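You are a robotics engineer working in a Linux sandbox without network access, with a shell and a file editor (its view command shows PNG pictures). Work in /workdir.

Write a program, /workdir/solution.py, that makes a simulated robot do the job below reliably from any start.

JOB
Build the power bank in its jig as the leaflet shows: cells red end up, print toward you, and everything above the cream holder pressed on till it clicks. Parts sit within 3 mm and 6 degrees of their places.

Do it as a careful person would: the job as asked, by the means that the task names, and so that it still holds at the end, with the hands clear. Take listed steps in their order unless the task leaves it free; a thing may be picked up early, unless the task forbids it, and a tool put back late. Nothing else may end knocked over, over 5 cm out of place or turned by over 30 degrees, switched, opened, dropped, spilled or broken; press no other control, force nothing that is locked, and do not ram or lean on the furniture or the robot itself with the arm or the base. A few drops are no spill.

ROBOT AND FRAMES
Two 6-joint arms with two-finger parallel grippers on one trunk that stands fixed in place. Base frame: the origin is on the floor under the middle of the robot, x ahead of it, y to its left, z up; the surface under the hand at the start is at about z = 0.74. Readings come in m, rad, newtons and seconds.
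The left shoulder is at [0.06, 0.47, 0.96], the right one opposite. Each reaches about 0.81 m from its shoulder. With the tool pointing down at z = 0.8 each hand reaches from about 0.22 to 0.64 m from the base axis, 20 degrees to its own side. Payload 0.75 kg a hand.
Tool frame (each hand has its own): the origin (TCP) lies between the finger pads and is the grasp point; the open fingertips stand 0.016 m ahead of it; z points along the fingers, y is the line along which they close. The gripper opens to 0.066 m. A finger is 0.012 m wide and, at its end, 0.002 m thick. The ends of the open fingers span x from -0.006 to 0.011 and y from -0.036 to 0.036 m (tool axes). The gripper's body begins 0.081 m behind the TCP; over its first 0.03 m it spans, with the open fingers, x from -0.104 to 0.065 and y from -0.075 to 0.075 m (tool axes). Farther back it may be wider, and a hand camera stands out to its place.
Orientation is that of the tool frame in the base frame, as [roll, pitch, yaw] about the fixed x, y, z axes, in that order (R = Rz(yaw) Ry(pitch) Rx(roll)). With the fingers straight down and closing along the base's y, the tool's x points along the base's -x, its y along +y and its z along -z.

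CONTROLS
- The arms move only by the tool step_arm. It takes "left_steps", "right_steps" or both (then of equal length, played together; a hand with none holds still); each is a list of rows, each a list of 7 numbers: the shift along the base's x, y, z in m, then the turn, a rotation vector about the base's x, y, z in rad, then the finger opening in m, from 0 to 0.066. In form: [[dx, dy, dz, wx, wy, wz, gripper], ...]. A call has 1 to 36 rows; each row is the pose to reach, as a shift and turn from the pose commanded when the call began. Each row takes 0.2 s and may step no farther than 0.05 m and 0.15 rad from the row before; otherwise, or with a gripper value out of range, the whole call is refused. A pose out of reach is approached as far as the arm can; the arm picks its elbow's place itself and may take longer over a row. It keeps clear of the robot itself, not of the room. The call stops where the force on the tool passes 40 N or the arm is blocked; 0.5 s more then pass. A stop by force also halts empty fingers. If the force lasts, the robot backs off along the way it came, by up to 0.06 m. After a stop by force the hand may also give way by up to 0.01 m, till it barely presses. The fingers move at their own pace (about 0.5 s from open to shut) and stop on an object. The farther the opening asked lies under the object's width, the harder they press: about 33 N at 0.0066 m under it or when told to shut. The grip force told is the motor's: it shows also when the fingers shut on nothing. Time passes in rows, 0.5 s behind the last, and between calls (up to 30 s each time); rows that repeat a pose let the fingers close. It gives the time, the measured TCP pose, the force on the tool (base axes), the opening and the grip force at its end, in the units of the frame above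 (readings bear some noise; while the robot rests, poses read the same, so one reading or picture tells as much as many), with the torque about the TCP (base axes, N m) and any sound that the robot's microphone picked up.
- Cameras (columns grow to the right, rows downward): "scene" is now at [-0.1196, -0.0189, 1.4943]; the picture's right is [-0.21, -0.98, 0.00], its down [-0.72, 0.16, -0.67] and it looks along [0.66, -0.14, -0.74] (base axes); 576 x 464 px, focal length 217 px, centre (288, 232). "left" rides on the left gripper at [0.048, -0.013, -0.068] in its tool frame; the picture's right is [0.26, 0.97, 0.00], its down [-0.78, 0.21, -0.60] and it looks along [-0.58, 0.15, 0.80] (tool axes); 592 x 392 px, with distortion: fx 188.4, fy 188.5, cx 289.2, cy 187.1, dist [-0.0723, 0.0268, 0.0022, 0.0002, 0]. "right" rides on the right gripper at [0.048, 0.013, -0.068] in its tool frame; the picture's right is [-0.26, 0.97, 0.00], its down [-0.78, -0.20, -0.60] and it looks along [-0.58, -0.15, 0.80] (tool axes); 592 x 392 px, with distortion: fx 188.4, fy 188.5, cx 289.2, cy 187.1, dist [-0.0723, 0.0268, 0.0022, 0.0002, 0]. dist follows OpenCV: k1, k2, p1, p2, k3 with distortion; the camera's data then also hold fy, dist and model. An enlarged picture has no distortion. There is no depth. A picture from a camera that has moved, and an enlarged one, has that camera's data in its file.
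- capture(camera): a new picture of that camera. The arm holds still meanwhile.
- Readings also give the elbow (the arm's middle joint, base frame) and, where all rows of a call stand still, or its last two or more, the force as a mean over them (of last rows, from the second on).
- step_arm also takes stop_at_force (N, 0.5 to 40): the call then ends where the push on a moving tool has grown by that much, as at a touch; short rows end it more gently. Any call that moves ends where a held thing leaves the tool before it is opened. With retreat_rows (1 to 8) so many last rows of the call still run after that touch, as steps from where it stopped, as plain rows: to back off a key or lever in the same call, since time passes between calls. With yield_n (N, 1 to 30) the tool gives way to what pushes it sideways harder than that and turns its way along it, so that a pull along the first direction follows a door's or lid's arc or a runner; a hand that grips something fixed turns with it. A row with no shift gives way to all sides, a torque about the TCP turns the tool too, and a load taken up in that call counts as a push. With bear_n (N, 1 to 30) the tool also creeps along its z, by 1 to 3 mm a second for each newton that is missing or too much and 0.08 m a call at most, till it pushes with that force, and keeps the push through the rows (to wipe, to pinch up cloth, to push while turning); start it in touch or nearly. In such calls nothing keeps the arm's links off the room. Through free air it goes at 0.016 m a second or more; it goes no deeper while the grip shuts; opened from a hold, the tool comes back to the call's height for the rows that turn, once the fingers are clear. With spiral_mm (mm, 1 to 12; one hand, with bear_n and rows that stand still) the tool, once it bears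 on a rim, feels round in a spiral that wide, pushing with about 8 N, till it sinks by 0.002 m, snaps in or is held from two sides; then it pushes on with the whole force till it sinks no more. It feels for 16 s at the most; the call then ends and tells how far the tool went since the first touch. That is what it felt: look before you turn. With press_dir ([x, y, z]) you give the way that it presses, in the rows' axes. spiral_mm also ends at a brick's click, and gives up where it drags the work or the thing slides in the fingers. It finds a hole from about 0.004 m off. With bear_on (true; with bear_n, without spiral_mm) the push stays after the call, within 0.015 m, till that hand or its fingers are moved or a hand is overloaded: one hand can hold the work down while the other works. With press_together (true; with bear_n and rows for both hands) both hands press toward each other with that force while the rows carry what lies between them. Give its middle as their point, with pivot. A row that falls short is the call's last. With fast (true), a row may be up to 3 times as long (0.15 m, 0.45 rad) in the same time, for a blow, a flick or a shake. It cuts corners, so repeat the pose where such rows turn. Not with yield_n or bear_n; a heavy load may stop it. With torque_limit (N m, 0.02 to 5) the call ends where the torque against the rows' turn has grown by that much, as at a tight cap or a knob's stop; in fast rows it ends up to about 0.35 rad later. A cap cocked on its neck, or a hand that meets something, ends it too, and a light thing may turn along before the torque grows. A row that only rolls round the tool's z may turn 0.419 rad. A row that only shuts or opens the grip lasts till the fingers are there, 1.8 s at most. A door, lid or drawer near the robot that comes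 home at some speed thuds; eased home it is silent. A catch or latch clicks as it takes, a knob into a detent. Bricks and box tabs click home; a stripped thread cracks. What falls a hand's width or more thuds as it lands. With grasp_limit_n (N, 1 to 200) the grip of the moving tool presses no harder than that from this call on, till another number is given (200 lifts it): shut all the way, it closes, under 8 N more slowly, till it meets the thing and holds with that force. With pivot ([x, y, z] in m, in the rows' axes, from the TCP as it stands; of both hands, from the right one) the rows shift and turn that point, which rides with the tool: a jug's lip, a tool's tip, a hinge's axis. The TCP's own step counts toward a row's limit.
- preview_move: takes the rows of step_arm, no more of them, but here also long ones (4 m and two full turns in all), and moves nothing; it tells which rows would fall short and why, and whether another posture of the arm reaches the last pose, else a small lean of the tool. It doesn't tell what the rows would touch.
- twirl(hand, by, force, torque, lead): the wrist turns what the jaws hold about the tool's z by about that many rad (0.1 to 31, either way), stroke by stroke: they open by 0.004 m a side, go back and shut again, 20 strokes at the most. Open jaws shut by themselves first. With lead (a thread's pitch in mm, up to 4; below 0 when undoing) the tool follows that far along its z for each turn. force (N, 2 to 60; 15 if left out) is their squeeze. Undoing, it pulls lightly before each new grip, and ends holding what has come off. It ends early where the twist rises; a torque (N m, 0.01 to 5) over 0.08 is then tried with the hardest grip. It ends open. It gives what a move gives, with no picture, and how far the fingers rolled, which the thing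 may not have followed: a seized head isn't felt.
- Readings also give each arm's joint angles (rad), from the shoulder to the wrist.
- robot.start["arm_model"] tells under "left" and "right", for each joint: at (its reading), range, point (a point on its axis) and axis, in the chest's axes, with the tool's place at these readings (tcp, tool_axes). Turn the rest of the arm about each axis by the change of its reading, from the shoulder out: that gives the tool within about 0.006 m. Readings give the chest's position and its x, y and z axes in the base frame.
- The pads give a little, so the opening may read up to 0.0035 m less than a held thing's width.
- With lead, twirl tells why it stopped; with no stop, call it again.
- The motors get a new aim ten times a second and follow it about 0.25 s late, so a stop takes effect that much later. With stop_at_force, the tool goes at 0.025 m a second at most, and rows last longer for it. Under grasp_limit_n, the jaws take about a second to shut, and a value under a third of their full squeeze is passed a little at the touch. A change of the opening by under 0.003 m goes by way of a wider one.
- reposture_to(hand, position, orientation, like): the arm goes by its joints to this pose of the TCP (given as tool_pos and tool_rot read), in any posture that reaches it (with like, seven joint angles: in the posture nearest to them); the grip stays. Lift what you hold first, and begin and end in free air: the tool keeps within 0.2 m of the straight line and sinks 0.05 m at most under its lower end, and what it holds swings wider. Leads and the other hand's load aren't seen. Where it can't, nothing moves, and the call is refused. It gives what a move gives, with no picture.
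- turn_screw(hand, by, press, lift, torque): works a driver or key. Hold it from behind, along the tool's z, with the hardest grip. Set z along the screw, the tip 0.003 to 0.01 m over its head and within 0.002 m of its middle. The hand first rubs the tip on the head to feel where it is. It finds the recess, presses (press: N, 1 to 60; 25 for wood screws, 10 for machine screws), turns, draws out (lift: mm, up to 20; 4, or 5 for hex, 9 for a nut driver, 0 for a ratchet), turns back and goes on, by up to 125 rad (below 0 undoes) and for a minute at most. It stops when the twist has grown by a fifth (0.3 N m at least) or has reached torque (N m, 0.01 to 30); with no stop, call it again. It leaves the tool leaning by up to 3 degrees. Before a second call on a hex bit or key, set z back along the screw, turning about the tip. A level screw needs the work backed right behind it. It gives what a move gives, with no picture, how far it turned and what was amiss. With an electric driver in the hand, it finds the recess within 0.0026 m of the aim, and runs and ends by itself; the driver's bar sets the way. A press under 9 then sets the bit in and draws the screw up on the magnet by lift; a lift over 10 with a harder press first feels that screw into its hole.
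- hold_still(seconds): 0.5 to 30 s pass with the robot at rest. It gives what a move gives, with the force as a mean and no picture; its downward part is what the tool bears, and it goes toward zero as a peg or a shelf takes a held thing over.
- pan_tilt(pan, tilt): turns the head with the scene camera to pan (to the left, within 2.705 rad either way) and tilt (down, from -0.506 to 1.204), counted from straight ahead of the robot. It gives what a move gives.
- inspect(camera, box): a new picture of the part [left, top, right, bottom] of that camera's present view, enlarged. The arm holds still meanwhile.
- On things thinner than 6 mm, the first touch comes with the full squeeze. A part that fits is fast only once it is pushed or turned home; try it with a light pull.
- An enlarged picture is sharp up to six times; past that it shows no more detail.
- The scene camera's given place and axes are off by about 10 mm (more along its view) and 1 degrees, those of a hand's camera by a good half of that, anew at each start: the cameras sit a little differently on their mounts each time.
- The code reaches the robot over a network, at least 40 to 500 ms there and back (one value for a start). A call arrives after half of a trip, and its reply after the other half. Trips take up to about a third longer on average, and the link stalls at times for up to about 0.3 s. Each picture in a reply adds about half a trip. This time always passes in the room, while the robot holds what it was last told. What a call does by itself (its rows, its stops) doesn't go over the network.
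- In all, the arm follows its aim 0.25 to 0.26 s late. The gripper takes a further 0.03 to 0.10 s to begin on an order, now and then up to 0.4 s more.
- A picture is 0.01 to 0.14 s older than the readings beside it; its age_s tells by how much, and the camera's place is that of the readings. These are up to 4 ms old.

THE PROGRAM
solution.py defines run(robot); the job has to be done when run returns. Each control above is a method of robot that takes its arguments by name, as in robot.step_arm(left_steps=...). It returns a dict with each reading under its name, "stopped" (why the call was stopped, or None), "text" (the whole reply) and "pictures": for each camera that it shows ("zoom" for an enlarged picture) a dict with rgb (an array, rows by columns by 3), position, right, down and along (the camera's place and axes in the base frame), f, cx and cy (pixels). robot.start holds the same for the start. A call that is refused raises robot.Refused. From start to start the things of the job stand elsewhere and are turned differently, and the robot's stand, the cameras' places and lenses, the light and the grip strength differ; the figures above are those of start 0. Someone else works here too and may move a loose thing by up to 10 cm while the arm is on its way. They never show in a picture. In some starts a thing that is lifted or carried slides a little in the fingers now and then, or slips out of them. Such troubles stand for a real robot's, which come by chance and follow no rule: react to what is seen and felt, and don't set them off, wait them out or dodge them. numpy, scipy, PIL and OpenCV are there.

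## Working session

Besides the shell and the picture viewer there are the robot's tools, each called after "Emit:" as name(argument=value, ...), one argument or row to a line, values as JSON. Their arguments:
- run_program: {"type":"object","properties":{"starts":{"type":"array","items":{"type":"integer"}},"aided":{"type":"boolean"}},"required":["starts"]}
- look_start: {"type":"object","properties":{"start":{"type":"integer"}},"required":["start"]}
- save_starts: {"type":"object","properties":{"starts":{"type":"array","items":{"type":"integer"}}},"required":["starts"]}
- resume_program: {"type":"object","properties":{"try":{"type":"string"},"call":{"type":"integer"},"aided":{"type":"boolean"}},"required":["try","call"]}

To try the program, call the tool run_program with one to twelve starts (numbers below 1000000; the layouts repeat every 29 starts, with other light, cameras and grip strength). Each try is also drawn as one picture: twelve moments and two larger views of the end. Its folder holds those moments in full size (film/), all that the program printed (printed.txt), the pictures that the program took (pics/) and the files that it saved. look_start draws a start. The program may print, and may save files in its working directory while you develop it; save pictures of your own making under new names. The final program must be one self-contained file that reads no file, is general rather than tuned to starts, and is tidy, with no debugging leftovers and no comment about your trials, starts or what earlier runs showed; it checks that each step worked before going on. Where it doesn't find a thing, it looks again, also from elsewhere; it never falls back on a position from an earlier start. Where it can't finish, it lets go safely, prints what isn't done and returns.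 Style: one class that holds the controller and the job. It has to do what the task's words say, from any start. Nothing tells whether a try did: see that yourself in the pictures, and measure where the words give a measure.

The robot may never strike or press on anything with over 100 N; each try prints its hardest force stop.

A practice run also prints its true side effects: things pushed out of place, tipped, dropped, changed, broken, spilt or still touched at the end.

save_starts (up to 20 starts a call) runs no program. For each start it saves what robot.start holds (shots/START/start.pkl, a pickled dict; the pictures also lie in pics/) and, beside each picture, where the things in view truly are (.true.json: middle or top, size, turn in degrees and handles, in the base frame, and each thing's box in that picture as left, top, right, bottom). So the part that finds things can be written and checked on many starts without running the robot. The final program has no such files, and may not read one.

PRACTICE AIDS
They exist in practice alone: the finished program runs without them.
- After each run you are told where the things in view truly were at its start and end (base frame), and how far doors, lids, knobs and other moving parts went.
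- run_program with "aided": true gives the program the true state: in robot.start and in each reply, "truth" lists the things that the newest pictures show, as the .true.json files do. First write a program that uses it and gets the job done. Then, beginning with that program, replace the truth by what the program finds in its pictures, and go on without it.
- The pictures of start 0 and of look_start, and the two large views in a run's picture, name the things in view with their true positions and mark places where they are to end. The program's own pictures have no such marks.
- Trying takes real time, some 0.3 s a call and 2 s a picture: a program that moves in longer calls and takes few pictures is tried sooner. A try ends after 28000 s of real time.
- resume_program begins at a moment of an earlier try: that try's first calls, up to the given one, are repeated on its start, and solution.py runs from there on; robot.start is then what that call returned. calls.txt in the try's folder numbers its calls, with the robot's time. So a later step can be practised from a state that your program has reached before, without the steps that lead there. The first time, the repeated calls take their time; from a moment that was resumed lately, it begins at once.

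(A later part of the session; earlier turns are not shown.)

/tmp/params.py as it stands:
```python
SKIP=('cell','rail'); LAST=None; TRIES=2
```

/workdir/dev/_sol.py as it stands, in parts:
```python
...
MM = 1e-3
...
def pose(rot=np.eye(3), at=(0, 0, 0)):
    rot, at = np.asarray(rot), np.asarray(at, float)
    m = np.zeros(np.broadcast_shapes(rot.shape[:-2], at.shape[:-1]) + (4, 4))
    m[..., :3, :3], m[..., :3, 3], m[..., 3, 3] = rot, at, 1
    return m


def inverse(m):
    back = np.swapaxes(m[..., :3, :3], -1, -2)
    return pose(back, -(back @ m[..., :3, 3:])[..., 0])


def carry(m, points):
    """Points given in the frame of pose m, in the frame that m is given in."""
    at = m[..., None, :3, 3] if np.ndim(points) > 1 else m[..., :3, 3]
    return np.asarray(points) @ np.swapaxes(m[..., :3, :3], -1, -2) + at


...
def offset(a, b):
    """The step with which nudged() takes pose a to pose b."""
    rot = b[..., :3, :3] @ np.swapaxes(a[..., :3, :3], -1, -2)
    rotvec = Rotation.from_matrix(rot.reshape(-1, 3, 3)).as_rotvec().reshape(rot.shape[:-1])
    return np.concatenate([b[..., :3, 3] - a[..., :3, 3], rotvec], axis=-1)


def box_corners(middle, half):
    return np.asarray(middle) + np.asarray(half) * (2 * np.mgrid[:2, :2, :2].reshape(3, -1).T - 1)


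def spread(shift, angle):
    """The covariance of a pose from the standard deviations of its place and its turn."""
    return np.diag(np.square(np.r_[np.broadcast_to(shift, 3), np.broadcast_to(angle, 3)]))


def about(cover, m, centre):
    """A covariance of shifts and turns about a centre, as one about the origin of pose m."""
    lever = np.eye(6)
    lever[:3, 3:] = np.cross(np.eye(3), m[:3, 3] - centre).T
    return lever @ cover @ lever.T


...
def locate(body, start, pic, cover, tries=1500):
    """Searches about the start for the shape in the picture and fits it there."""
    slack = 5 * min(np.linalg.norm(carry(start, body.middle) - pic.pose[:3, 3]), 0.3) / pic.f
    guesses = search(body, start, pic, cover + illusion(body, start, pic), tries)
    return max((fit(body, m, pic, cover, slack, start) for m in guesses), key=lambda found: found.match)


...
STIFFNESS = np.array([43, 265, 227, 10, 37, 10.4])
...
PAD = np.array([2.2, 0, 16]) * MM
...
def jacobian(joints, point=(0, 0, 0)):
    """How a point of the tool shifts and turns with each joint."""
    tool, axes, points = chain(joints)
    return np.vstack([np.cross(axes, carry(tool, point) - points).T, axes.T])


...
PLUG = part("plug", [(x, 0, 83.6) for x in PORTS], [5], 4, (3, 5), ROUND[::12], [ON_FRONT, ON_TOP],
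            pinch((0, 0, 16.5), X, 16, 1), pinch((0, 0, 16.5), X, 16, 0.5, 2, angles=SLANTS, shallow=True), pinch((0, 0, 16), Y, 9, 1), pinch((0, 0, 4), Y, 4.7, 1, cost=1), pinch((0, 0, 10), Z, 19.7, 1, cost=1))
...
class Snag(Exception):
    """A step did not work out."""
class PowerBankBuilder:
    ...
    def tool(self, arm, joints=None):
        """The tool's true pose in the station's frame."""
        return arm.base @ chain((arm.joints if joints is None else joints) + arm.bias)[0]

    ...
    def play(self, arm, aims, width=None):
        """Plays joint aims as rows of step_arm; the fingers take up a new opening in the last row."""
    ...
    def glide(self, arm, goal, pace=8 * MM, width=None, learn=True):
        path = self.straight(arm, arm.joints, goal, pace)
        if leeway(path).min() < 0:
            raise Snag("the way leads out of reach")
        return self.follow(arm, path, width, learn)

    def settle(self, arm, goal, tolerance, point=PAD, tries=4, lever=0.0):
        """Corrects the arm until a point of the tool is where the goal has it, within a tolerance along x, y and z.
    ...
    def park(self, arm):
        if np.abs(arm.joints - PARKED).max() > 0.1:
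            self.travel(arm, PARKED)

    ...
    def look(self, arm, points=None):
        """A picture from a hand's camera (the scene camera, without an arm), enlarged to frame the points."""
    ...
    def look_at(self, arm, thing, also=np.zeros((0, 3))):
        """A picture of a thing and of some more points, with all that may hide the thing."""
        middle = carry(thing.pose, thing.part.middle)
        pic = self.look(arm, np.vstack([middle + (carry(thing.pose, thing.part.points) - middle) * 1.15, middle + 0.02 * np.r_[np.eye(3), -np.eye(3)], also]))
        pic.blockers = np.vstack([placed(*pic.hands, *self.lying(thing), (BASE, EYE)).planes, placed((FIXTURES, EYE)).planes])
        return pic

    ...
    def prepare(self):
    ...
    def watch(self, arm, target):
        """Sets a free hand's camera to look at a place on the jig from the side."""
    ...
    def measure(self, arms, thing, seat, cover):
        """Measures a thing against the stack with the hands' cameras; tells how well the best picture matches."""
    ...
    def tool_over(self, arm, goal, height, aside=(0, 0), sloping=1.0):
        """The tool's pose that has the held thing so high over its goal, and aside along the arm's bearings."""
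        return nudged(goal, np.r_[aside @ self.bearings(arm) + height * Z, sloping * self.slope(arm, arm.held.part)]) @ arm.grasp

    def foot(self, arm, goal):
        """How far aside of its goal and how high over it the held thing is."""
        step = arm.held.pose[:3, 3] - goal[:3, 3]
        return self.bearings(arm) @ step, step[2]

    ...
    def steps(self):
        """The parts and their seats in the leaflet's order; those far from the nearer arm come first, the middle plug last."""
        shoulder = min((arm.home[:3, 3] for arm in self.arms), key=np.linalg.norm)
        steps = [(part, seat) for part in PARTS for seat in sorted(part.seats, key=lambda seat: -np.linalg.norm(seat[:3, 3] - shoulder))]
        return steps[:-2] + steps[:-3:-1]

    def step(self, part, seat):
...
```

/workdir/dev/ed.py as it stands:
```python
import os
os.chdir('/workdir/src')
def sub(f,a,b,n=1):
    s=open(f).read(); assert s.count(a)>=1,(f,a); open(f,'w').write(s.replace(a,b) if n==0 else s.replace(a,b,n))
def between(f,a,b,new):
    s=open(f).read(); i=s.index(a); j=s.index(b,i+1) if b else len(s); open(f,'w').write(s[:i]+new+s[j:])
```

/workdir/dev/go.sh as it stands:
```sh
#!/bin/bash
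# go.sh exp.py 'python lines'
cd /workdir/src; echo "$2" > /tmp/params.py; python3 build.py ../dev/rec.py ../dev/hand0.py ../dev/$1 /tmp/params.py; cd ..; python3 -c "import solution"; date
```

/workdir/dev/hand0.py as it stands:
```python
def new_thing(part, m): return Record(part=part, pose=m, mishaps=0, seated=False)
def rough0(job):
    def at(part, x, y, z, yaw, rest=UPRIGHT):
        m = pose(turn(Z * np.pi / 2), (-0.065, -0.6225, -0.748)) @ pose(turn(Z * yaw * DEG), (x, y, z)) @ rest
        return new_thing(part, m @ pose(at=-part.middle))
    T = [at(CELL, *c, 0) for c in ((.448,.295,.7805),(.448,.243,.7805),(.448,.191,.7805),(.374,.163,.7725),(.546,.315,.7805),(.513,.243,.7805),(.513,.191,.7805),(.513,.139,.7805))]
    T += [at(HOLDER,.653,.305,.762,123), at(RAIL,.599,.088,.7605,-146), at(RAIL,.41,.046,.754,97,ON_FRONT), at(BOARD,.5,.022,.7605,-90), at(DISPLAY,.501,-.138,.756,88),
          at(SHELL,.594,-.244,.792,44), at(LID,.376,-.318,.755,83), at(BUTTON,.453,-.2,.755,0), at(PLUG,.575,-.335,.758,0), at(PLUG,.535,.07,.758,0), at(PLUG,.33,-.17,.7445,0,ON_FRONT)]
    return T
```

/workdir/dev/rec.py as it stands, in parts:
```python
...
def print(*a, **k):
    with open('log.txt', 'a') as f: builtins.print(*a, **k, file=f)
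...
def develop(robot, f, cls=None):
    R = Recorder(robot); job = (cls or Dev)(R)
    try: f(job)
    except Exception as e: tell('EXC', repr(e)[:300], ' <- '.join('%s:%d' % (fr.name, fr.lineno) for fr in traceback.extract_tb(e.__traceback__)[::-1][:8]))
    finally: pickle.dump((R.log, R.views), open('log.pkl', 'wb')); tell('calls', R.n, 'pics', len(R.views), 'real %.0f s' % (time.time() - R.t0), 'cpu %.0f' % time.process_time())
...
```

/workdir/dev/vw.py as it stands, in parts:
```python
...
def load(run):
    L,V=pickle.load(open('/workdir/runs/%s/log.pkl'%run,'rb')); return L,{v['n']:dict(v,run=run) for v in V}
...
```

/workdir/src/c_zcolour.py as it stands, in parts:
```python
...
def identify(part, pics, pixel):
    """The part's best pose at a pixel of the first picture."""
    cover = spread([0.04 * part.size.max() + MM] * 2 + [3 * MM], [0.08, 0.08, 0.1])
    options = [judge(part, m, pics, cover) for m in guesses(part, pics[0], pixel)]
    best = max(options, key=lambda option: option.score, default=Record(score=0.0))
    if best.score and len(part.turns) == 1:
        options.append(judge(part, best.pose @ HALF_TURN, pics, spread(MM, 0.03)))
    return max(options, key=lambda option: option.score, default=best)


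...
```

View /workdir/pics/a.png

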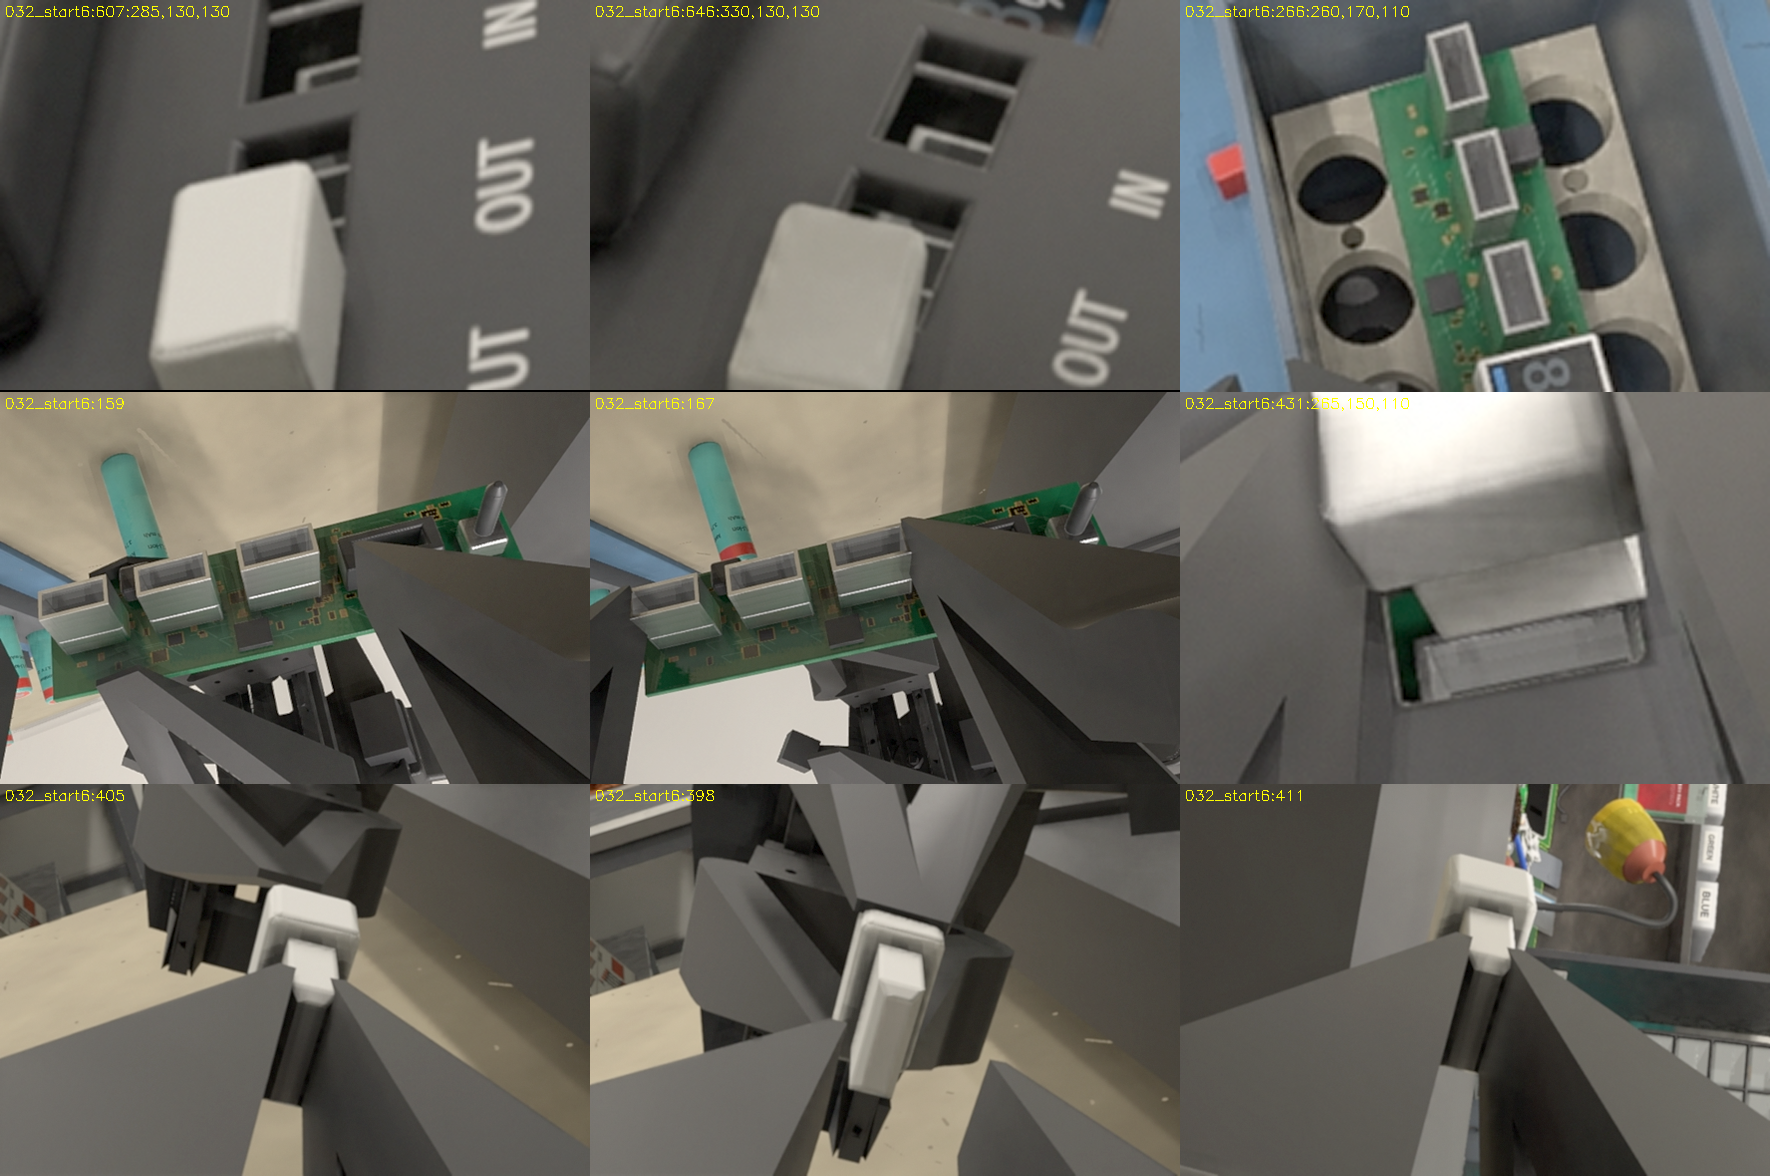

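```bash
cd /workdir; for r in 032_start4 032_start6 031_start4 031_start10; do echo $r $(ls -l --time-style=full-iso runs/$r/state_0003.pkl runs/$r/log.pkl runs/$r/film.png | awk '{print substr($7,1,8), $9}'); done; nproc; sed -n 1,12p runs/032_start6/calls.txt | cut -c1-200; python3 - <<'E'
import pickle
L,V=pickle.load(open('/workdir/runs/032_start6/log.pkl','rb'))
for e in L:
    if e['n'] in (189,272,317,367): print(e['text'][:1500]); print()
E
```

```text
032_start4 00:00:00 runs/032_start4/film.png 15:07:26 runs/032_start4/log.pkl 15:05:43 runs/032_start4/state_0003.pkl
032_start6 00:00:00 runs/032_start6/film.png 15:20:04 runs/032_start6/log.pkl 15:05:41 runs/032_start6/state_0003.pkl
031_start4 00:00:00 runs/031_start4/film.png 14:24:51 runs/031_start4/log.pkl 14:05:32 runs/031_start4/state_0003.pkl
031_start10 00:00:00 runs/031_start10/film.png 14:07:51 runs/031_start10/log.pkl 14:05:34 runs/031_start10/state_0003.pkl
2
1 2.0 s reposture_to
2 3.7 s reposture_to
3 4.0 s inspect
4 4.5 s inspect
5 6.0 s step_arm
6 6.1 s inspect
7 7.8 s step_arm
8 8.0 s inspect
9 12.6 s reposture_to
10 12.8 s inspect
11 17.0 s reposture_to
12 17.2 s inspect
time_s: 296.4
left_tool_pos: [0.317, 0.4324, 1.1439]
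left_tool_rot: [3.14, 0.248, 2.994]
left_force: [1.1, -0.3, 0.0]
left_torque: [-0.03, -0.02, -0.02]
left_gripper_width: 0.0349
left_grip_force: 0.0
left_joint angles: [0.147, -0.452, 0.0, 1.747, -0.002, 1.6, -0.002]
left_elbow: [-0.0149, 0.4805, 1.2551]
right_tool_pos: [0.6228, -0.0723, 0.8538]
right_tool_rot: [3.107, 0.585, -2.56]
right_force: [-7.8, -7.0, 4.2]
right_torque: [0.01, -0.11, 0.0]
right_gripper_width: 0.0
right_grip_force: 18.0
right_joint angles: [0.609, 0.993, 0.0, 0.757, 0.028, 0.806, 0.003]
right_elbow: [0.2961, -0.3089, 1.0743]
right joints allow a turn about the tool's z of: [2.967, -2.967]
chest position: [-0.0001, 0.0001, 0.9598]
chest axes: [[1.0, 0.0, 0.0], [0.0, 1.0, 0.0], [0.0, 0.0, 1.0]]
head pan, tilt: [-0.141, 0.883]
heard: snap

time_s: 417.5
left_tool_pos: [0.3165, 0.4329, 1.1451]
left_tool_rot: [3.14, 0.251, 2.995]
left_force: [-0.5, 1.0, -0.6]
left_torque: [0.03, 0.05, 0.01]
left_gripper_width: 0.0349
left_grip_force: 0.1
left_joint angles: [0.147, -0.456, 0.0, 1.747, -0.002, 1.6, -0.002]
left_elbow: [-0.0181, 0.4805, 1.2583]
right_tool_pos: [0.5861, -0.0691, 0.8583]
right_tool_rot: [3.112, 0.438, -2.518]
right_force: [5.3, 4.1, 8.4]
right_torque: [-0.12, 0.21, -0.04]
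right_gripper_width: 0.0
right_grip_force: 25.7
right_joint angles: [0.646, 0.96, 0.0, 0.761, 0.023, 0.984, 0.007]
right_elbow: [0.2847, -0.3038, 1.0836]
right joints allow a turn about the tool's z of: [2.967, -2.967]
chest position: [-0.0003, 0.0, 0.9598]
chest axes: [[1.0, 0.0, 0.0003], [0.0, 1.0, 0.0001], [-0.0003, -0.0001, 1.0]]
head pan, tilt: [-0.141, 0.883]
heard: snap

time_s: 480.2
left_tool_pos: [0.3165, 0.4329, 1.1451]
left_tool_rot: [3.14, 0.251, 2.995]
left_force: [0.3, 0.5, 0.4]
left_torque: [-0.01, -0.03, -0.02]
left_gripper_width: 0.0349
left_grip_force: 0.0
left_joint angles: [0.145, -0.456, 0.0, 1.747, -0.002, 1.6, -0.002]
left_elbow: [-0.0181, 0.4805, 1.2583]
right_tool_pos: [0.6106, -0.0689, 0.8834]
right_tool_rot: [3.094, 0.592, -2.56]
right_force: [3.0, 1.7, -4.0]
right_torque: [0.0, -0.06, -0.03]
right_gripper_width: 0.0
right_grip_force: 23.4
right_joint angles: [0.621, 0.913, 0.0, 0.817, 0.035, 0.822, 0.009]
right_elbow: [0.2812, -0.3101, 1.0972]
right joints allow a turn about the tool's z of: [2.967, -2.967]
chest position: [-0.0001, 0.0001, 0.9598]
chest axes: [[1.0, 0.0, 0.0], [0.0, 1.0, 0.0], [0.0, 0.0, 1.0]]
head pan, tilt: [-0.141, 0.883]
heard: snap

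time_s: 550.3
left_tool_pos: [0.3165, 0.4329, 1.1451]
left_tool_rot: [3.14, 0.251, 2.995]
left_force: [-0.2, -0.9, -0.1]
left_torque: [0.0, 0.02, 0.02]
left_gripper_width: 0.0349
left_grip_force: 0.0
left_joint angles: [0.145, -0.456, 0.0, 1.747, -0.002, 1.6, -0.002]
left_elbow: [-0.0181, 0.4805, 1.2583]
right_tool_pos: [0.621, -0.1128, 0.8666]
right_tool_rot: [3.105, 0.578, -2.611]
right_force: [-6.6, -4.0, 9.1]
right_torque: [0.05, -0.11, -0.07]
right_gripper_width: 0.0002
right_grip_force: 23.6
right_joint angles: [0.56, 0.86, 0.0, 0.97, 0.031, 0.735, 0.0]
right_elbow: [0.2873, -0.3281, 1.1106]
right joints allow a turn about the tool's z of: [2.967, -2.967]
chest position: [-0.0003, 0.0001, 0.9598]
chest axes: [[1.0, 0.0, 0.0002], [0.0, 1.0, 0.0], [-0.0002, 0.0, 1.0]]
head pan, tilt: [-0.141, 0.883]
heard: snap
```

```bash
cd /workdir; for r in runs/029_*; do echo $r $(ls -l --time-style=full-iso $r/state_0003.pkl $r/log.pkl | awk '{print substr($7,1,8)}') $(tail -1 $r/log.txt); done
```

```text
runs/029_start10 13:46:15 13:42:30 calls 100 pics 48 real 229 s cpu 33
runs/029_start11 13:45:51 13:41:58 calls 101 pics 47 real 238 s cpu 37
runs/029_start12 13:45:43 13:42:20 calls 100 pics 48 real 206 s cpu 29
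runs/029_start13 13:46:46 13:43:07 calls 99 pics 46 real 224 s cpu 37
runs/029_start14 13:46:20 13:42:53 calls 89 pics 43 real 210 s cpu 28
runs/029_start15 13:46:29 13:43:00 calls 90 pics 43 real 215 s cpu 30
runs/029_start16 13:46:24 13:42:56 calls 95 pics 45 real 211 s cpu 33
runs/029_start17 13:45:59 13:42:26 calls 90 pics 43 real 217 s cpu 31
runs/029_start18 13:47:09 13:41:51 calls 132 pics 60 real 323 s cpu 50
runs/029_start2 13:45:30 13:41:54 calls 93 pics 44 real 220 s cpu 27
runs/029_start4 13:45:44 13:41:52 calls 95 pics 46 real 238 s cpu 32
runs/029_start8 13:46:50 13:42:24 calls 112 pics 52 real 271 s cpu 42
```

```bash
cd /workdir/dev; cat > /tmp/e.py <<'E'
from ed import *
sub('c_zcolour.py','''default=Record(score=0.0))
    if best.score and len(part.turns) == 1:''','''default=Record(part=part, score=-np.inf))
    if options and len(part.turns) == 1:''')
E
./py /tmp/e.py
cat > x11.py <<'E'
START = int(os.getcwd().split('start')[-1]) if 'start' in os.getcwd() else 0
class X11(Dev):
    def enter(self, arm, goal, seat, entry, floor):
        thing = arm.held
        if thing.part is not PLUG: return super().enter(arm, goal, seat, entry, floor)
        other = self.other(arm)
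        self.watch(other, seat[:3, 3] + (entry + 0.005) * Z)
        for attempt in range(3):
            self.measure([arm, other], thing, seat, about(spread(0.8 * MM, 0.015), thing.pose, carry(self.tool(arm), PAD)))
            ready = self.tool_over(arm, goal, entry + 4 * MM, (0, 0), 0)
            self.glide(arm, ready, 4 * MM)
            miss = self.settle(arm, ready, [0.6 * MM, 0.6 * MM, 2 * MM], inverse(arm.grasp)[:3, 3], 4, thing.part.size.max())
            def show(tag, reply):
                print('     ', self.robot.n, tag, ((thing.pose[:3, 3] - goal[:3, 3]) * 1e3).round(1), (offset(goal, thing.pose)[3:] * 1e3).round(), reply[arm.name + '_force'])
            def see():
                pic = self.look_at(other, thing, seat[:3, 3] + 0.03 * np.array([X, -X, Y, -Y]))
                found = locate(PLUG.shape, thing.pose, pic, spread(1.5 * MM, 0.04))
                print('         seen', self.robot.n, '%.2f' % found.match, (offset(goal, found.pose) * 1e3).round(1))
            show('ready %.1f' % miss, self.robot.last | {arm.name + '_force': 0})
            for down in (-1, 1.5, 3.5):
                show('down %.1f' % down, self.glide(arm, self.tool_over(arm, goal, entry - down * MM, (0, 0), 0), 1.5 * MM, learn=False))
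            see()
            touching, give = arm.aim, jacobian(arm.joints, inverse(arm.grasp)[:3, 3])[:3].T @ (-Z) / STIFFNESS
            for force in (1, 2, 3, 4.5, 6, 8, 10, 12, 15):
                if self.latched: break
                show('F %.1f' % force, self.play(arm, [touching + give * force] * 2))
                if force in (3, 6, 15): see()
                if force == 4.5 and self.foot(arm, goal)[1] > entry - 2.2 * MM: break
            see()
            self.play(arm, np.linspace(arm.aim, touching, 4)[1:])
            if self.latched or self.foot(arm, goal)[1] < entry - 2.2 * MM: return
            self.glide(arm, self.tool_over(arm, goal, entry + 9 * MM, self.foot(arm, goal)[0], 0), 5 * MM, learn=False)
        raise Snag('plug no')
def exp(job):
    job.prepare()
    skip = ('cell', 'rail', 'display', 'button') + (('shell', 'lid') if START in NOLID else ())
    for part, seat in job.steps():
        if part.name in skip: continue
        print('==', part.name, (seat[:3, 3] * 1e3).round(), 'call', job.robot.n, 'real %.0f' % (time.time() - job.robot.t0))
        if not job.step(part, seat) and part is not PLUG: break
    for arm in job.arms: job.park(arm)
    job.look(None, box_corners((0, 0, .05), (.08, .05, .06)))
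def run(robot): develop(robot, exp, X11)
E
./go.sh x11.py "NOLID=(4,5); TRIES=1"
```

```text
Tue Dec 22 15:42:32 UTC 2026
```

Emit:
run_program(
  starts=[4,5,2,7],
)

```text
start 4: the program ran to its end; ended at 264 s after 152 calls; force stops 0; side effects: bank pcb is still touched; picture: runs/033_start4/film.png
truly, at the start (base frame, m): teal battery cell middle [0.458, 0.326, 0.78], turned -139.0 degrees; teal battery cell middle [0.448, 0.243, 0.78], turned 130.0 degrees; teal battery cell middle [0.448, 0.191, 0.78], turned 170.0 degrees; teal battery cell middle [0.332, 0.131, 0.772], turned 120.0 degrees; teal battery cell middle [0.546, 0.315, 0.78], turned -75.0 degrees; teal battery cell middle [0.701, 0.275, 0.78], turned 11.0 degrees; teal battery cell middle [0.513, 0.191, 0.78], turned -30.0 degrees; teal battery cell middle [0.559, 0.136, 0.78], turned -28.0 degrees; cream cell holder middle [0.608, 0.27, 0.763], turned -90.0 degrees; red contact rail middle [0.511, 0.002, 0.754], turned 75.0 degrees; red contact rail middle [0.549, -0.014, 0.754], turned 90.0 degrees; green charge board middle [0.364, -0.071, 0.752], turned -98.0 degrees; white charge display middle [0.35, -0.263, 0.748], turned -1.0 degrees; grey case shell middle [0.583, -0.23, 0.792], turned -77.0 degrees; black case lid middle [0.495, -0.388, 0.759], turned -46.0 degrees; white dust plug middle [0.524, -0.113, 0.758], turned -32.0 degrees
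truly, at the end (base frame, m): teal battery cell middle [0.458, 0.326, 0.78], turned -139.0 degrees; teal battery cell middle [0.448, 0.243, 0.78], turned 130.0 degrees; teal battery cell middle [0.448, 0.191, 0.78], turned 170.0 degrees; teal battery cell middle [0.332, 0.131, 0.772], turned 120.0 degrees; teal battery cell middle [0.546, 0.315, 0.78], turned -75.0 degrees; teal battery cell middle [0.701, 0.275, 0.78], turned 11.0 degrees; teal battery cell middle [0.513, 0.191, 0.78], turned -30.0 degrees; teal battery cell middle [0.559, 0.136, 0.78], turned -28.0 degrees; cream cell holder middle [0.623, -0.066, 0.812], turned 91.0 degrees; red contact rail middle [0.511, 0.002, 0.754], turned 75.0 degrees; red contact rail middle [0.549, -0.014, 0.754], turned 90.0 degrees; green charge board middle [0.305, -0.032, 0.895], turned -28.0 degrees; grey case shell middle [0.622, -0.299, 0.792], turned -77.0 degrees; black case lid middle [0.495, -0.388, 0.759], turned -46.0 degrees; white dust plug middle [0.524, -0.113, 0.758], turned -32.0 degrees; white dust plug middle [0.556, -0.106, 0.758], turned -26.0 degrees
EXC Snag("out of the left arm's reach") come_to:1496 <- set_down:1572 <- rest:1586 <- free_hands:2029 <- step:2044 <- exp:2172 <- develop:2108
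calls 150 pics 59 real 381 s cpu 49

start 5: the program ran to its end; ended at 624 s after 441 calls; force stops 0; side effects: none; picture: runs/033_start5/film.png
truly, at the start (base frame, m): teal battery cell middle [0.474, 0.35, 0.772], turned 130.0 degrees; teal battery cell middle [0.448, 0.243, 0.78], turned 130.0 degrees; teal battery cell middle [0.448, 0.191, 0.78], turned 170.0 degrees; teal battery cell middle [0.362, 0.122, 0.772], turned 93.0 degrees; teal battery cell middle [0.513, 0.295, 0.78], turned -110.0 degrees; teal battery cell middle [0.678, 0.276, 0.78], turned 30.0 degrees; teal battery cell middle [0.549, 0.155, 0.78], turned 148.0 degrees; teal battery cell middle [0.513, 0.139, 0.78], turned 10.0 degrees; cream cell holder middle [0.608, 0.27, 0.763], turned -90.0 degrees; red contact rail middle [0.723, 0.193, 0.754], turned 144.0 degrees; red contact rail middle [0.352, 0.176, 0.75], turned 152.0 degrees; green charge board middle [0.523, -0.039, 0.761], turned -2.0 degrees; white charge display middle [0.362, -0.379, 0.748], turned 66.0 degrees; grey case shell middle [0.556, -0.252, 0.792], turned -1.0 degrees; black case lid middle [0.671, -0.427, 0.759], turned -10.0 degrees; orange button cap middle [0.337, -0.078, 0.747], turned 68.0 degrees
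truly, at the end (base frame, m): teal battery cell middle [0.474, 0.35, 0.772], turned 130.0 degrees; teal battery cell middle [0.448, 0.243, 0.78], turned 130.0 degrees; teal battery cell middle [0.448, 0.191, 0.78], turned 170.0 degrees; teal battery cell middle [0.362, 0.122, 0.772], turned 93.0 degrees; teal battery cell middle [0.513, 0.295, 0.78], turned -110.0 degrees; teal battery cell middle [0.678, 0.276, 0.78], turned 30.0 degrees; teal battery cell middle [0.549, 0.155, 0.78], turned 148.0 degrees; teal battery cell middle [0.513, 0.139, 0.78], turned 10.0 degrees; cream cell holder middle [0.618, -0.066, 0.816], turned 90.0 degrees; red contact rail middle [0.723, 0.193, 0.754], turned 144.0 degrees; red contact rail middle [0.352, 0.176, 0.75], turned 152.0 degrees; green charge board middle [0.618, -0.066, 0.83], turned -90.0 degrees; white charge display middle [0.362, -0.379, 0.748], turned 66.0 degrees; grey case shell middle [0.556, -0.252, 0.792], turned -1.0 degrees; black case lid middle [0.671, -0.427, 0.759], turned -10.0 degrees; orange button cap middle [0.337, -0.078, 0.747], turned 68.0 degrees
calls 434 pics 125 real 1016 s cpu 85

start 2: the program ran to its end; ended at 254 s after 139 calls; force stops 0; side effects: none; picture: runs/033_start2/film.png
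truly, at the start (base frame, m): teal battery cell middle [0.338, 0.352, 0.772], turned -177.0 degrees; teal battery cell middle [0.448, 0.243, 0.78], turned 130.0 degrees; teal battery cell middle [0.305, 0.192, 0.772], turned -135.0 degrees; teal battery cell middle [0.351, 0.022, 0.772], turned -81.0 degrees; teal battery cell middle [0.534, 0.376, 0.749], turned -180.0 degrees; teal battery cell middle [0.513, 0.243, 0.78], turned -70.0 degrees; teal battery cell middle [0.513, 0.191, 0.78], turned -30.0 degrees; teal battery cell middle [0.545, 0.142, 0.78], turned -145.0 degrees; cream cell holder middle [0.608, 0.27, 0.763], turned -90.0 degrees; red contact rail middle [0.552, 0.225, 0.754], turned -93.0 degrees; red contact rail middle [0.68, 0.13, 0.754], turned 118.0 degrees; green charge board middle [0.388, -0.068, 0.752], turned -97.0 degrees; white charge display middle [0.509, -0.052, 0.756], turned -120.0 degrees; grey case shell middle [0.579, -0.209, 0.792], turned 39.0 degrees; black case lid middle [0.654, -0.368, 0.759], turned 8.0 degrees; white dust plug middle [0.424, -0.273, 0.758], turned 38.0 degrees
truly, at the end (base frame, m): teal battery cell middle [0.338, 0.352, 0.772], turned -177.0 degrees; teal battery cell middle [0.448, 0.243, 0.78], turned 130.0 degrees; teal battery cell middle [0.305, 0.192, 0.772], turned -135.0 degrees; teal battery cell middle [0.351, 0.022, 0.772], turned -81.0 degrees; teal battery cell middle [0.534, 0.376, 0.749], turned -180.0 degrees; teal battery cell middle [0.513, 0.243, 0.78], turned -70.0 degrees; teal battery cell middle [0.513, 0.191, 0.78], turned -30.0 degrees; teal battery cell middle [0.545, 0.142, 0.78], turned -145.0 degrees; cream cell holder middle [0.624, -0.066, 0.812], turned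 90.0 degrees; red contact rail middle [0.552, 0.225, 0.754], turned -93.0 degrees; red contact rail middle [0.68, 0.13, 0.754], turned 118.0 degrees; green charge board middle [0.315, -0.087, 0.751], turned -89.0 degrees; white charge display middle [0.509, -0.052, 0.756], turned -120.0 degrees; grey case shell middle [0.579, -0.209, 0.792], turned 39.0 degrees; black case lid middle [0.654, -0.368, 0.759], turned 8.0 degrees; white dust plug middle [0.424, -0.273, 0.758], turned 38.0 degrees
calls 137 pics 55 real 361 s cpu 48

start 7: the program ran to its end; ended at 668 s after 488 calls; force stops 1, the hardest at 40 N; side effects: bank tray tipped; bank tray was pushed out of place; picture: runs/033_start7/film.png
truly, at the start (base frame, m): teal battery cell middle [0.411, 0.348, 0.772], turned -6.0 degrees; teal battery cell middle [0.448, 0.243, 0.78], turned 130.0 degrees; teal battery cell middle [0.448, 0.191, 0.78], turned 170.0 degrees; teal battery cell middle [0.396, 0.124, 0.772], turned 116.0 degrees; teal battery cell middle [0.513, 0.295, 0.78], turned -110.0 degrees; teal battery cell middle [0.675, 0.261, 0.78], turned 55.0 degrees; teal battery cell middle [0.513, 0.191, 0.78], turned -30.0 degrees; teal battery cell middle [0.513, 0.139, 0.78], turned 10.0 degrees; cream cell holder middle [0.608, 0.27, 0.763], turned -90.0 degrees; red contact rail middle [0.416, 0.043, 0.754], turned 72.0 degrees; red contact rail middle [0.597, 0.36, 0.75], turned -9.0 degrees; green charge board middle [0.498, 0.017, 0.76], turned -90.0 degrees; white charge display middle [0.524, -0.144, 0.756], turned 14.0 degrees; grey case shell middle [0.628, -0.235, 0.792], turned -90.0 degrees; black case lid middle [0.48, -0.345, 0.759], turned 155.0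 degrees; orange button cap middle [0.505, -0.104, 0.755], turned 153.0 degrees
truly, at the end (base frame, m): teal battery cell middle [0.411, 0.348, 0.772], turned -6.0 degrees; teal battery cell middle [0.448, 0.243, 0.78], turned 130.0 degrees; teal battery cell middle [0.448, 0.191, 0.78], turned 170.0 degrees; teal battery cell middle [0.396, 0.124, 0.772], turned 116.0 degrees; teal battery cell middle [0.513, 0.295, 0.78], turned -110.0 degrees; teal battery cell middle [0.675, 0.261, 0.78], turned 55.0 degrees; teal battery cell middle [0.513, 0.191, 0.78], turned -30.0 degrees; teal battery cell middle [0.513, 0.139, 0.78], turned 10.0 degrees; cream cell holder middle [0.359, -0.002, 0.778], turned 112.0 degrees; red contact rail middle [0.424, 0.046, 0.754], turned 50.0 degrees; red contact rail middle [0.597, 0.36, 0.75], turned -9.0 degrees; green charge board middle [0.351, -0.006, 0.765], turned -68.0 degrees; white charge display middle [0.524, -0.144, 0.756], turned 14.0 degrees; grey case shell middle [0.419, 0.023, 0.798], turned -66.0 degrees; black case lid middle [0.34, -0.011, 0.749], turned -69.0 degrees; orange button cap middle [0.505, -0.104, 0.755], turned 153.0 degrees
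calls 483 pics 127 real 1112 s cpu 88
```

```bash
cd /workdir; for s in 4 5 2 7; do echo "#### $s"; grep "^==\|Snag\|SOUND\|STOP\|EXC" runs/033_start$s/log.txt | cut -c1-100; done
```

```text
#### 4
== holder [ 0.  0. 56.] call 46 real 127
== board [ 0.  0. 66.] call 124 real 325
Snag: the board is not where it was.
EXC Snag("out of the left arm's reach") come_to:1496 <- set_down:1572 <- rest:1586 <- free_hands:202
#### 5
== holder [ 0.  0. 56.] call 46 real 117
== board [ 0.  0. 66.] call 117 real 279
  SOUND 201 heard snap
== plug [-37.   0.  84.] call 204 real 475
  SOUND 242 heard snap
== plug [ 3.  0. 84.] call 247 real 576
Snag: plug no.
== plug [-17.   0.  84.] call 338 real 806
  SOUND 424 heard snap
#### 2
== holder [ 0.  0. 56.] call 46 real 122
== board [ 0.  0. 66.] call 124 real 331
Snag: the board is not where it was.
#### 7
== holder [ 0.  0. 56.] call 46 real 115
== board [ 0.  0. 66.] call 118 real 285
  SOUND 200 heard snap
== shell [0. 0. 4.] call 203 real 465
  SOUND 248 heard snap
== lid [ 0.  0. 87.] call 251 real 565
  SOUND 288 heard snap
== plug [-37.   0.  84.] call 291 real 650
  SOUND 361 heard snap
  SOUND 363 heard pop
Snag: the plug does not click.
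== plug [ 3.  0. 84.] call 410 real 916
  SOUND 448 heard snap
== plug [-17.   0.  84.] call 454 real 1012
  SOUND 470 heard pop
  STOPPED 472 stopped (right hand): the force on the tool passed its limit at 40 N (the readings are
Snag: the right arm was stopped (right hand): the force on the tool passed its limit at 40 N (the re
  SOUND 475 heard pop, pop, pop
```

```bash
cd /workdir; sed -n '/== plug/,$p' runs/033_start5/log.txt | grep -v "^$\|scene \|doubt\|far \|near \| at \|opening\|REFUSED" | cut -c1-120 | head -150
```

```text
== plug [-37.   0.  84.] call 204 real 475
   examined plug 1.49 [  0.6   0.5  -1.1  13.4 -22.7 -10.2] tilt 80
  chart [2.5 7.5]
  pick 5.4 right [-0.    -0.966 16.241] 0.016
   221 in hand 0.86/52 [-0.3  0.3 -0.3] [11. -8. -3.] sd [0.5 0.2 0.6] [19. 13. 11.]
  move right seat 2.8
   lowest 0.0 [5.8 6.1 6.6 7.1 7.6 8.1 8.6 9.1 9.5]
   227 stack right 0.79/166 [ 0.5 -1.2 -0.4] [2. 1. 3.] sd [0.3 0.3 0.4] [4. 3. 3.]
   227   thing 0.91/52 [-0.1 -0.7 -0.1] [-10.   3.  -1.] sd [0.2 0.4 0.5] [ 8.  9. 11.]
   228 stack left 0.82/375 [-0.2 -1.1 -0.4] [-2. -2.  7.] sd [0.5 0.2 0.3] [2. 2. 2.]
   228   thing 0.64/44 [ 0.1 -0.6  0.8] [-5. -1. -1.] sd [0.2 0.1 0.2] [6. 8. 9.]
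      233 ready 1.4 [ 0.8 -0.1  7.6] [ 0. -1. -3.] 0
      234 down -1.0 [0.2 0.1 7. ] [ 1.  3. -3.] [-7.9, -10.7, 4.2]
      235 down 1.5 [-0.5  0.7  7.3] [ 5.  4. -3.] [-8.9, -10.1, 6.2]
      236 down 3.5 [-1.2  0.2  5.5] [ 9. -1.  5.] [0.4, 2.4, 4.7]
         seen 237 0.58 [ -2.1  -0.6   6.1 -33.7 -41.2 -32.7]
      238 F 1.0 [-0.8  0.1  4.8] [6. 1. 3.] [-0.1, 0.0, 5.7]
      239 F 2.0 [-0.6  0.   3.3] [ 1. 10.  4.] [0.8, -0.2, 5.7]
      240 F 3.0 [-0.3 -0.6  2.5] [-12.  18.  -4.] [-0.5, -1.4, 8.1]
         seen 241 0.67 [ -1.   -1.6   2.7 -61.7 -21.9 -39.3]
  SOUND 242 heard snap
      242 F 4.5 [-0.3 -1.1  0.5] [-22.  26.  -7.] [3.8, 2.5, 8.6]
         seen 243 0.65 [ -0.7  -0.6   0.3   5.2 -12.5 -44.8]
   247 stack right 0.82/213 [-0.7 -0.5 -0.3] [-2. -2.  3.] sd [0.2 0.4 0.3] [4. 3. 3.]
   247   thing 0.93/48 [ 0.4  0.2 -0.6] [31. 19. -3.] sd [0.2 0.6 0.5] [16.  9. 15.]
   seated 0.93 [ 0.4  0.2 -0.6 31.  18.9 -2.8]
== plug [ 3.  0. 84.] call 247 real 576
   examined plug 1.57 [-0.3  1.  -0.2  7.7  1.   1.4] tilt 1
  chart [0.5 5.4]
  pick 5.9 right [-0.    -0.707 15.793] 0.016
   264 in hand 0.77/53 [-0.9 -1.2  1.3] [ 50. -48. -27.] sd [0.4 0.5 0.2] [ 9. 10. 29.]
  move right seat 4.9
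   lowest 0.0 [ 6.1  6.6  7.1  7.6  8.1  8.6  9.1  9.6 10.1]
   273 stack right 0.58/540 [-0.7  0.3  0.4] [-0. -0.  5.] sd [0.2 0.4 0.2] [4. 3. 3.]
   273   thing 0.70/48 [-0.6  0.  -0.7] [-1. 20. -9.] sd [0.2 0.5 0.3] [11. 10. 14.]
   274 stack left 0.65/485 [ 1.  -0.9 -0.8] [-0. -3.  9.] sd [0.5 0.4 0.3] [4. 3. 2.]
   274   thing 0.60/43 [ 0.   0.9 -0.5] [-1. -4. -2.] sd [0.2 0.2 0.2] [11.  9. 11.]
      279 ready 1.0 [ 0.4 -0.  10.5] [5. 1. 0.] 0
      280 down -1.0 [-0.3  0.9  8.8] [6. 2. 1.] [-8.2, -5.8, 3.5]
      281 down 1.5 [-1.3  0.7  6.8] [ 3. 10.  0.] [-1.2, 0.1, 4.8]
      282 down 3.5 [-1.4  0.5  5.2] [ 8. -1. -1.] [-9.4, -8.4, 5.4]
         seen 283 0.73 [ -1.    1.4   5.3  -7.3 -20.8   3.3]
      284 F 1.0 [-1.4  0.5  5.2] [ 8. -1. -1.] [0.4, -0.3, 7.0]
      285 F 2.0 [-1.5  0.5  4.9] [ 7.  2. -1.] [3.4, 4.2, 6.9]
      286 F 3.0 [-1.7  0.6  4.8] [ 5.  7. -2.] [2.3, 1.9, 9.1]
         seen 287 0.71 [ -1.8   1.4   5.   -3.9 -21.3   6.6]
      288 F 4.5 [-1.5 -0.2  4.8] [-4. 17. -8.] [-2.4, -4.4, 8.8]
         seen 289 0.67 [ -2.    0.6   5.   -4.1 -15.3   9.7]
   292 stack right 0.63/424 [ 0.1 -0.9  3.8] [ 0. -3.  2.] sd [0.2 0.4 0.2] [4. 3. 4.]
   292   thing 0.70/57 [ 0.1 -1.3  0.5] [-15.  -4.   2.] sd [0.2 0.6 0.3] [11.  9. 13.]
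   293 stack left 0.55/465 [ 1.1 -0.3  2.9] [-0. -3. -1.] sd [0.7 0.4 0.4] [4. 3. 3.]
   293   thing 0.54/47 [-0.   1.9 -0.8] [-3.  1. -8.] sd [0.2 0.2 0.2] [ 9.  8. 12.]
      296 ready 0.9 [ 0.3 -0.3 10.2] [-5. -4. -6.] 0
      297 down -1.0 [ 0.6 -0.8  7. ] [-2. -5. -3.] [14.0, 12.5, -3.9]
      298 down 1.5 [0.5 0.2 4.9] [ 3. -2. -0.] [-4.7, -4.0, 3.4]
      299 down 3.5 [0.4 0.7 4.5] [ 4.  0. -1.] [-9.1, -7.7, 5.1]
         seen 300 0.69 [  0.6   1.    5.1  19.2 -34.2  16.4]
      301 F 1.0 [-0.1  1.4  4.6] [ 4. 10. -5.] [1.0, 1.2, 6.1]
      302 F 2.0 [-0.2  1.5  4.4] [ 3. 12. -6.] [-3.2, -2.8, 6.7]
      303 F 3.0 [-0.2  1.4  4.3] [-1. 18. -9.] [-3.4, -3.6, 8.6]
         seen 304 0.67 [ -0.3   1.4   4.1 -10.1  19.8   9.2]
      305 F 4.5 [0.2 0.9 4.3] [ -5.  20. -14.] [-0.6, -2.3, 10.0]
         seen 306 0.67 [  0.5   1.2   4.6  15.2 -20.9   1.2]
   309 stack right 0.30/477 [ 0.9  0.3 -1.6] [ 0. -3.  2.] sd [0.3 0.5 0.3] [5. 4. 4.]
   309   thing 0.67/55 [ 0.  -0.8  0.7] [-14.  -6.   1.] sd [0.7 0.7 0.7] [11.  9. 14.]
   310 stack left 0.21/474 [-0.9 -0.4 -1.1] [-0. -0. -1.] sd [0.8 0.6 0.5] [5. 4. 4.]
   310   thing 0.69/44 [0.1 0.5 0.6] [ 7.  3. -0.] sd [0.6 0.6 0.6] [ 9.  8. 10.]
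      315 ready 2.8 [ 1.6 -0.1 10.4] [-5. -9.  1.] 0
      316 down -1.0 [ 1.6 -0.7  5.6] [ 1. -9.  2.] [-6.2, -7.1, 2.9]
      317 down 1.5 [0.5 0.7 4.2] [-1. -2. -2.] [-9.9, -9.1, 2.4]
      318 down 3.5 [-1.   0.9  7.4] [5. 5. 2.] [10.3, 8.4, -3.4]
         seen 319 0.74 [-1.1  1.5  8.4 13.5  0.3 19. ]
      320 F 1.0 [-0.7 -0.   6.3] [ 4.  9. -3.] [11.8, 11.4, -2.8]
      321 F 2.0 [-0.7 -1.6  4.8] [-2. 12. -7.] [8.4, 6.4, -1.4]
      322 F 3.0 [-0.4 -2.1  4.4] [ -4.  12. -10.] [12.0, 9.8, -1.2]
         seen 323 0.73 [-0.3 -1.2  5.3  8.4  2.4  8.5]
      324 F 4.5 [-0.  -2.8  4.7] [-15.  25. -17.] [8.1, 7.0, 0.9]
         seen 325 0.73 [-0.1 -2.3  5.2  2.9 11.5  0.6]
Snag: plug no.
   336 down  [-16.5 100.9  38.2] [-393. -724.  875.] 
== plug [-17.   0.  84.] call 338 real 806
   gone plug -0.60
   examined plug 1.53 [-0.3  0.5 -0.2 20.8 -7.8 -6.6] tilt 3
  chart [12.6 17.2]
  pick 20.4 right [ 0.5    0.    15.134] 0.009000000000000001
   368 in hand 0.91/19 [-0.5  0.   1.2] [23.  3.  1.] sd [0.8 1.  0.8] [56. 42. 18.]
  move right pass 20.2
   373 in hand 0.84/19 [-0.5  0.1  0.9] [-11. -11.   7.] sd [0.9 0.8 0.9] [23. 56. 42.]
   387 in hand 0.76/62 [0.2 0.1 0.4] [11. -3. -2.] sd [0.8 0.2 0.2] [10. 10.  8.]
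  move left pass 16.2
   391 in hand 0.69/62 [-0.   0.4 -1.5] [-9. 31.  8.] sd [0.6 0.8 0.2] [16. 16. 22.]
   403 in hand 0.79/49 [0.6 0.1 1. ] [15. 35.  5.] sd [0.8 0.2 0.1] [ 8.  9. 13.]
  move right seat 14.1
   lowest 0.004 [-1.7 -1.7 -1.7 -1.7 -1.7 -1.2 -0.7 -0.5 -0.1]
   411 stack right 0.63/188 [ 3.4 -4.9  0.6] [-2.  2. -3.] sd [0.3 0.3 0.6] [4. 4. 4.]
   411   thing 0.83/47 [-0.2 -0.3 -0.1] [ 2. -5. -1.] sd [0.2 0.2 0.6] [7. 9. 9.]
   412 stack left 0.73/480 [ 2.8 -5.4  3. ] [ -0.  -4. -14.] sd [0.5 0.2 0.3] [2. 2. 2.]
   412   thing 0.47/38 [-0.1  0.3 -1. ] [-4.  2. -2.] sd [0.2 0.1 0.2] [6. 9. 8.]
      417 ready 1.0 [0.6 0.1 8.6] [ 1. -2.  0.] 0
      418 down -1.0 [-1.3  1.7  8.4] [10.  3.  3.] [-7.5, -9.8, 4.8]
      419 down 1.5 [-0.7  0.8  6.8] [10. -5.  4.] [-0.7, -0.8, 5.4]
      420 down 3.5 [-1.1  1.5  6.3] [13. -2.  9.] [-3.9, -3.0, 7.0]
         seen 421 0.60 [ -2.    1.    5.4  -1.6 -16.5   3. ]
      422 F 1.0 [-0.6  0.6  6.5] [ 3.  5. -2.] [0.4, 1.6, 7.1]
      423 F 2.0 [-0.8  0.8  6.1] [ 4.  9. -3.] [-1.2, -1.3, 8.7]
  SOUND 424 heard snap
      424 F 3.0 [-1.2  0.2  3.3] [-7. 20. -4.] [1.4, 2.1, 8.2]
         seen 425 0.49 [ -2.   -0.9   2.3 -55.5  -1.5 -18.5]
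         seen 426 0.49 [ -2.   -0.9   2.3 -53.6  -2.  -17.5]
   430 stack right 0.69/293 [-1.6 -0.6  1.8] [-3. -1. -1.] sd [0.2 0.3 0.3] [3. 3. 2.]
   430   thing 0.93/48 [0.3 0.1 0.8] [15. 37.  8.] sd [0.2 0.5 0.8] [18.  8. 12.]
   seated 0.93 [ 0.3  0.1  0.8 15.2 37.2  7.9]
calls 434 pics 125 real 1016 s cpu 85
```

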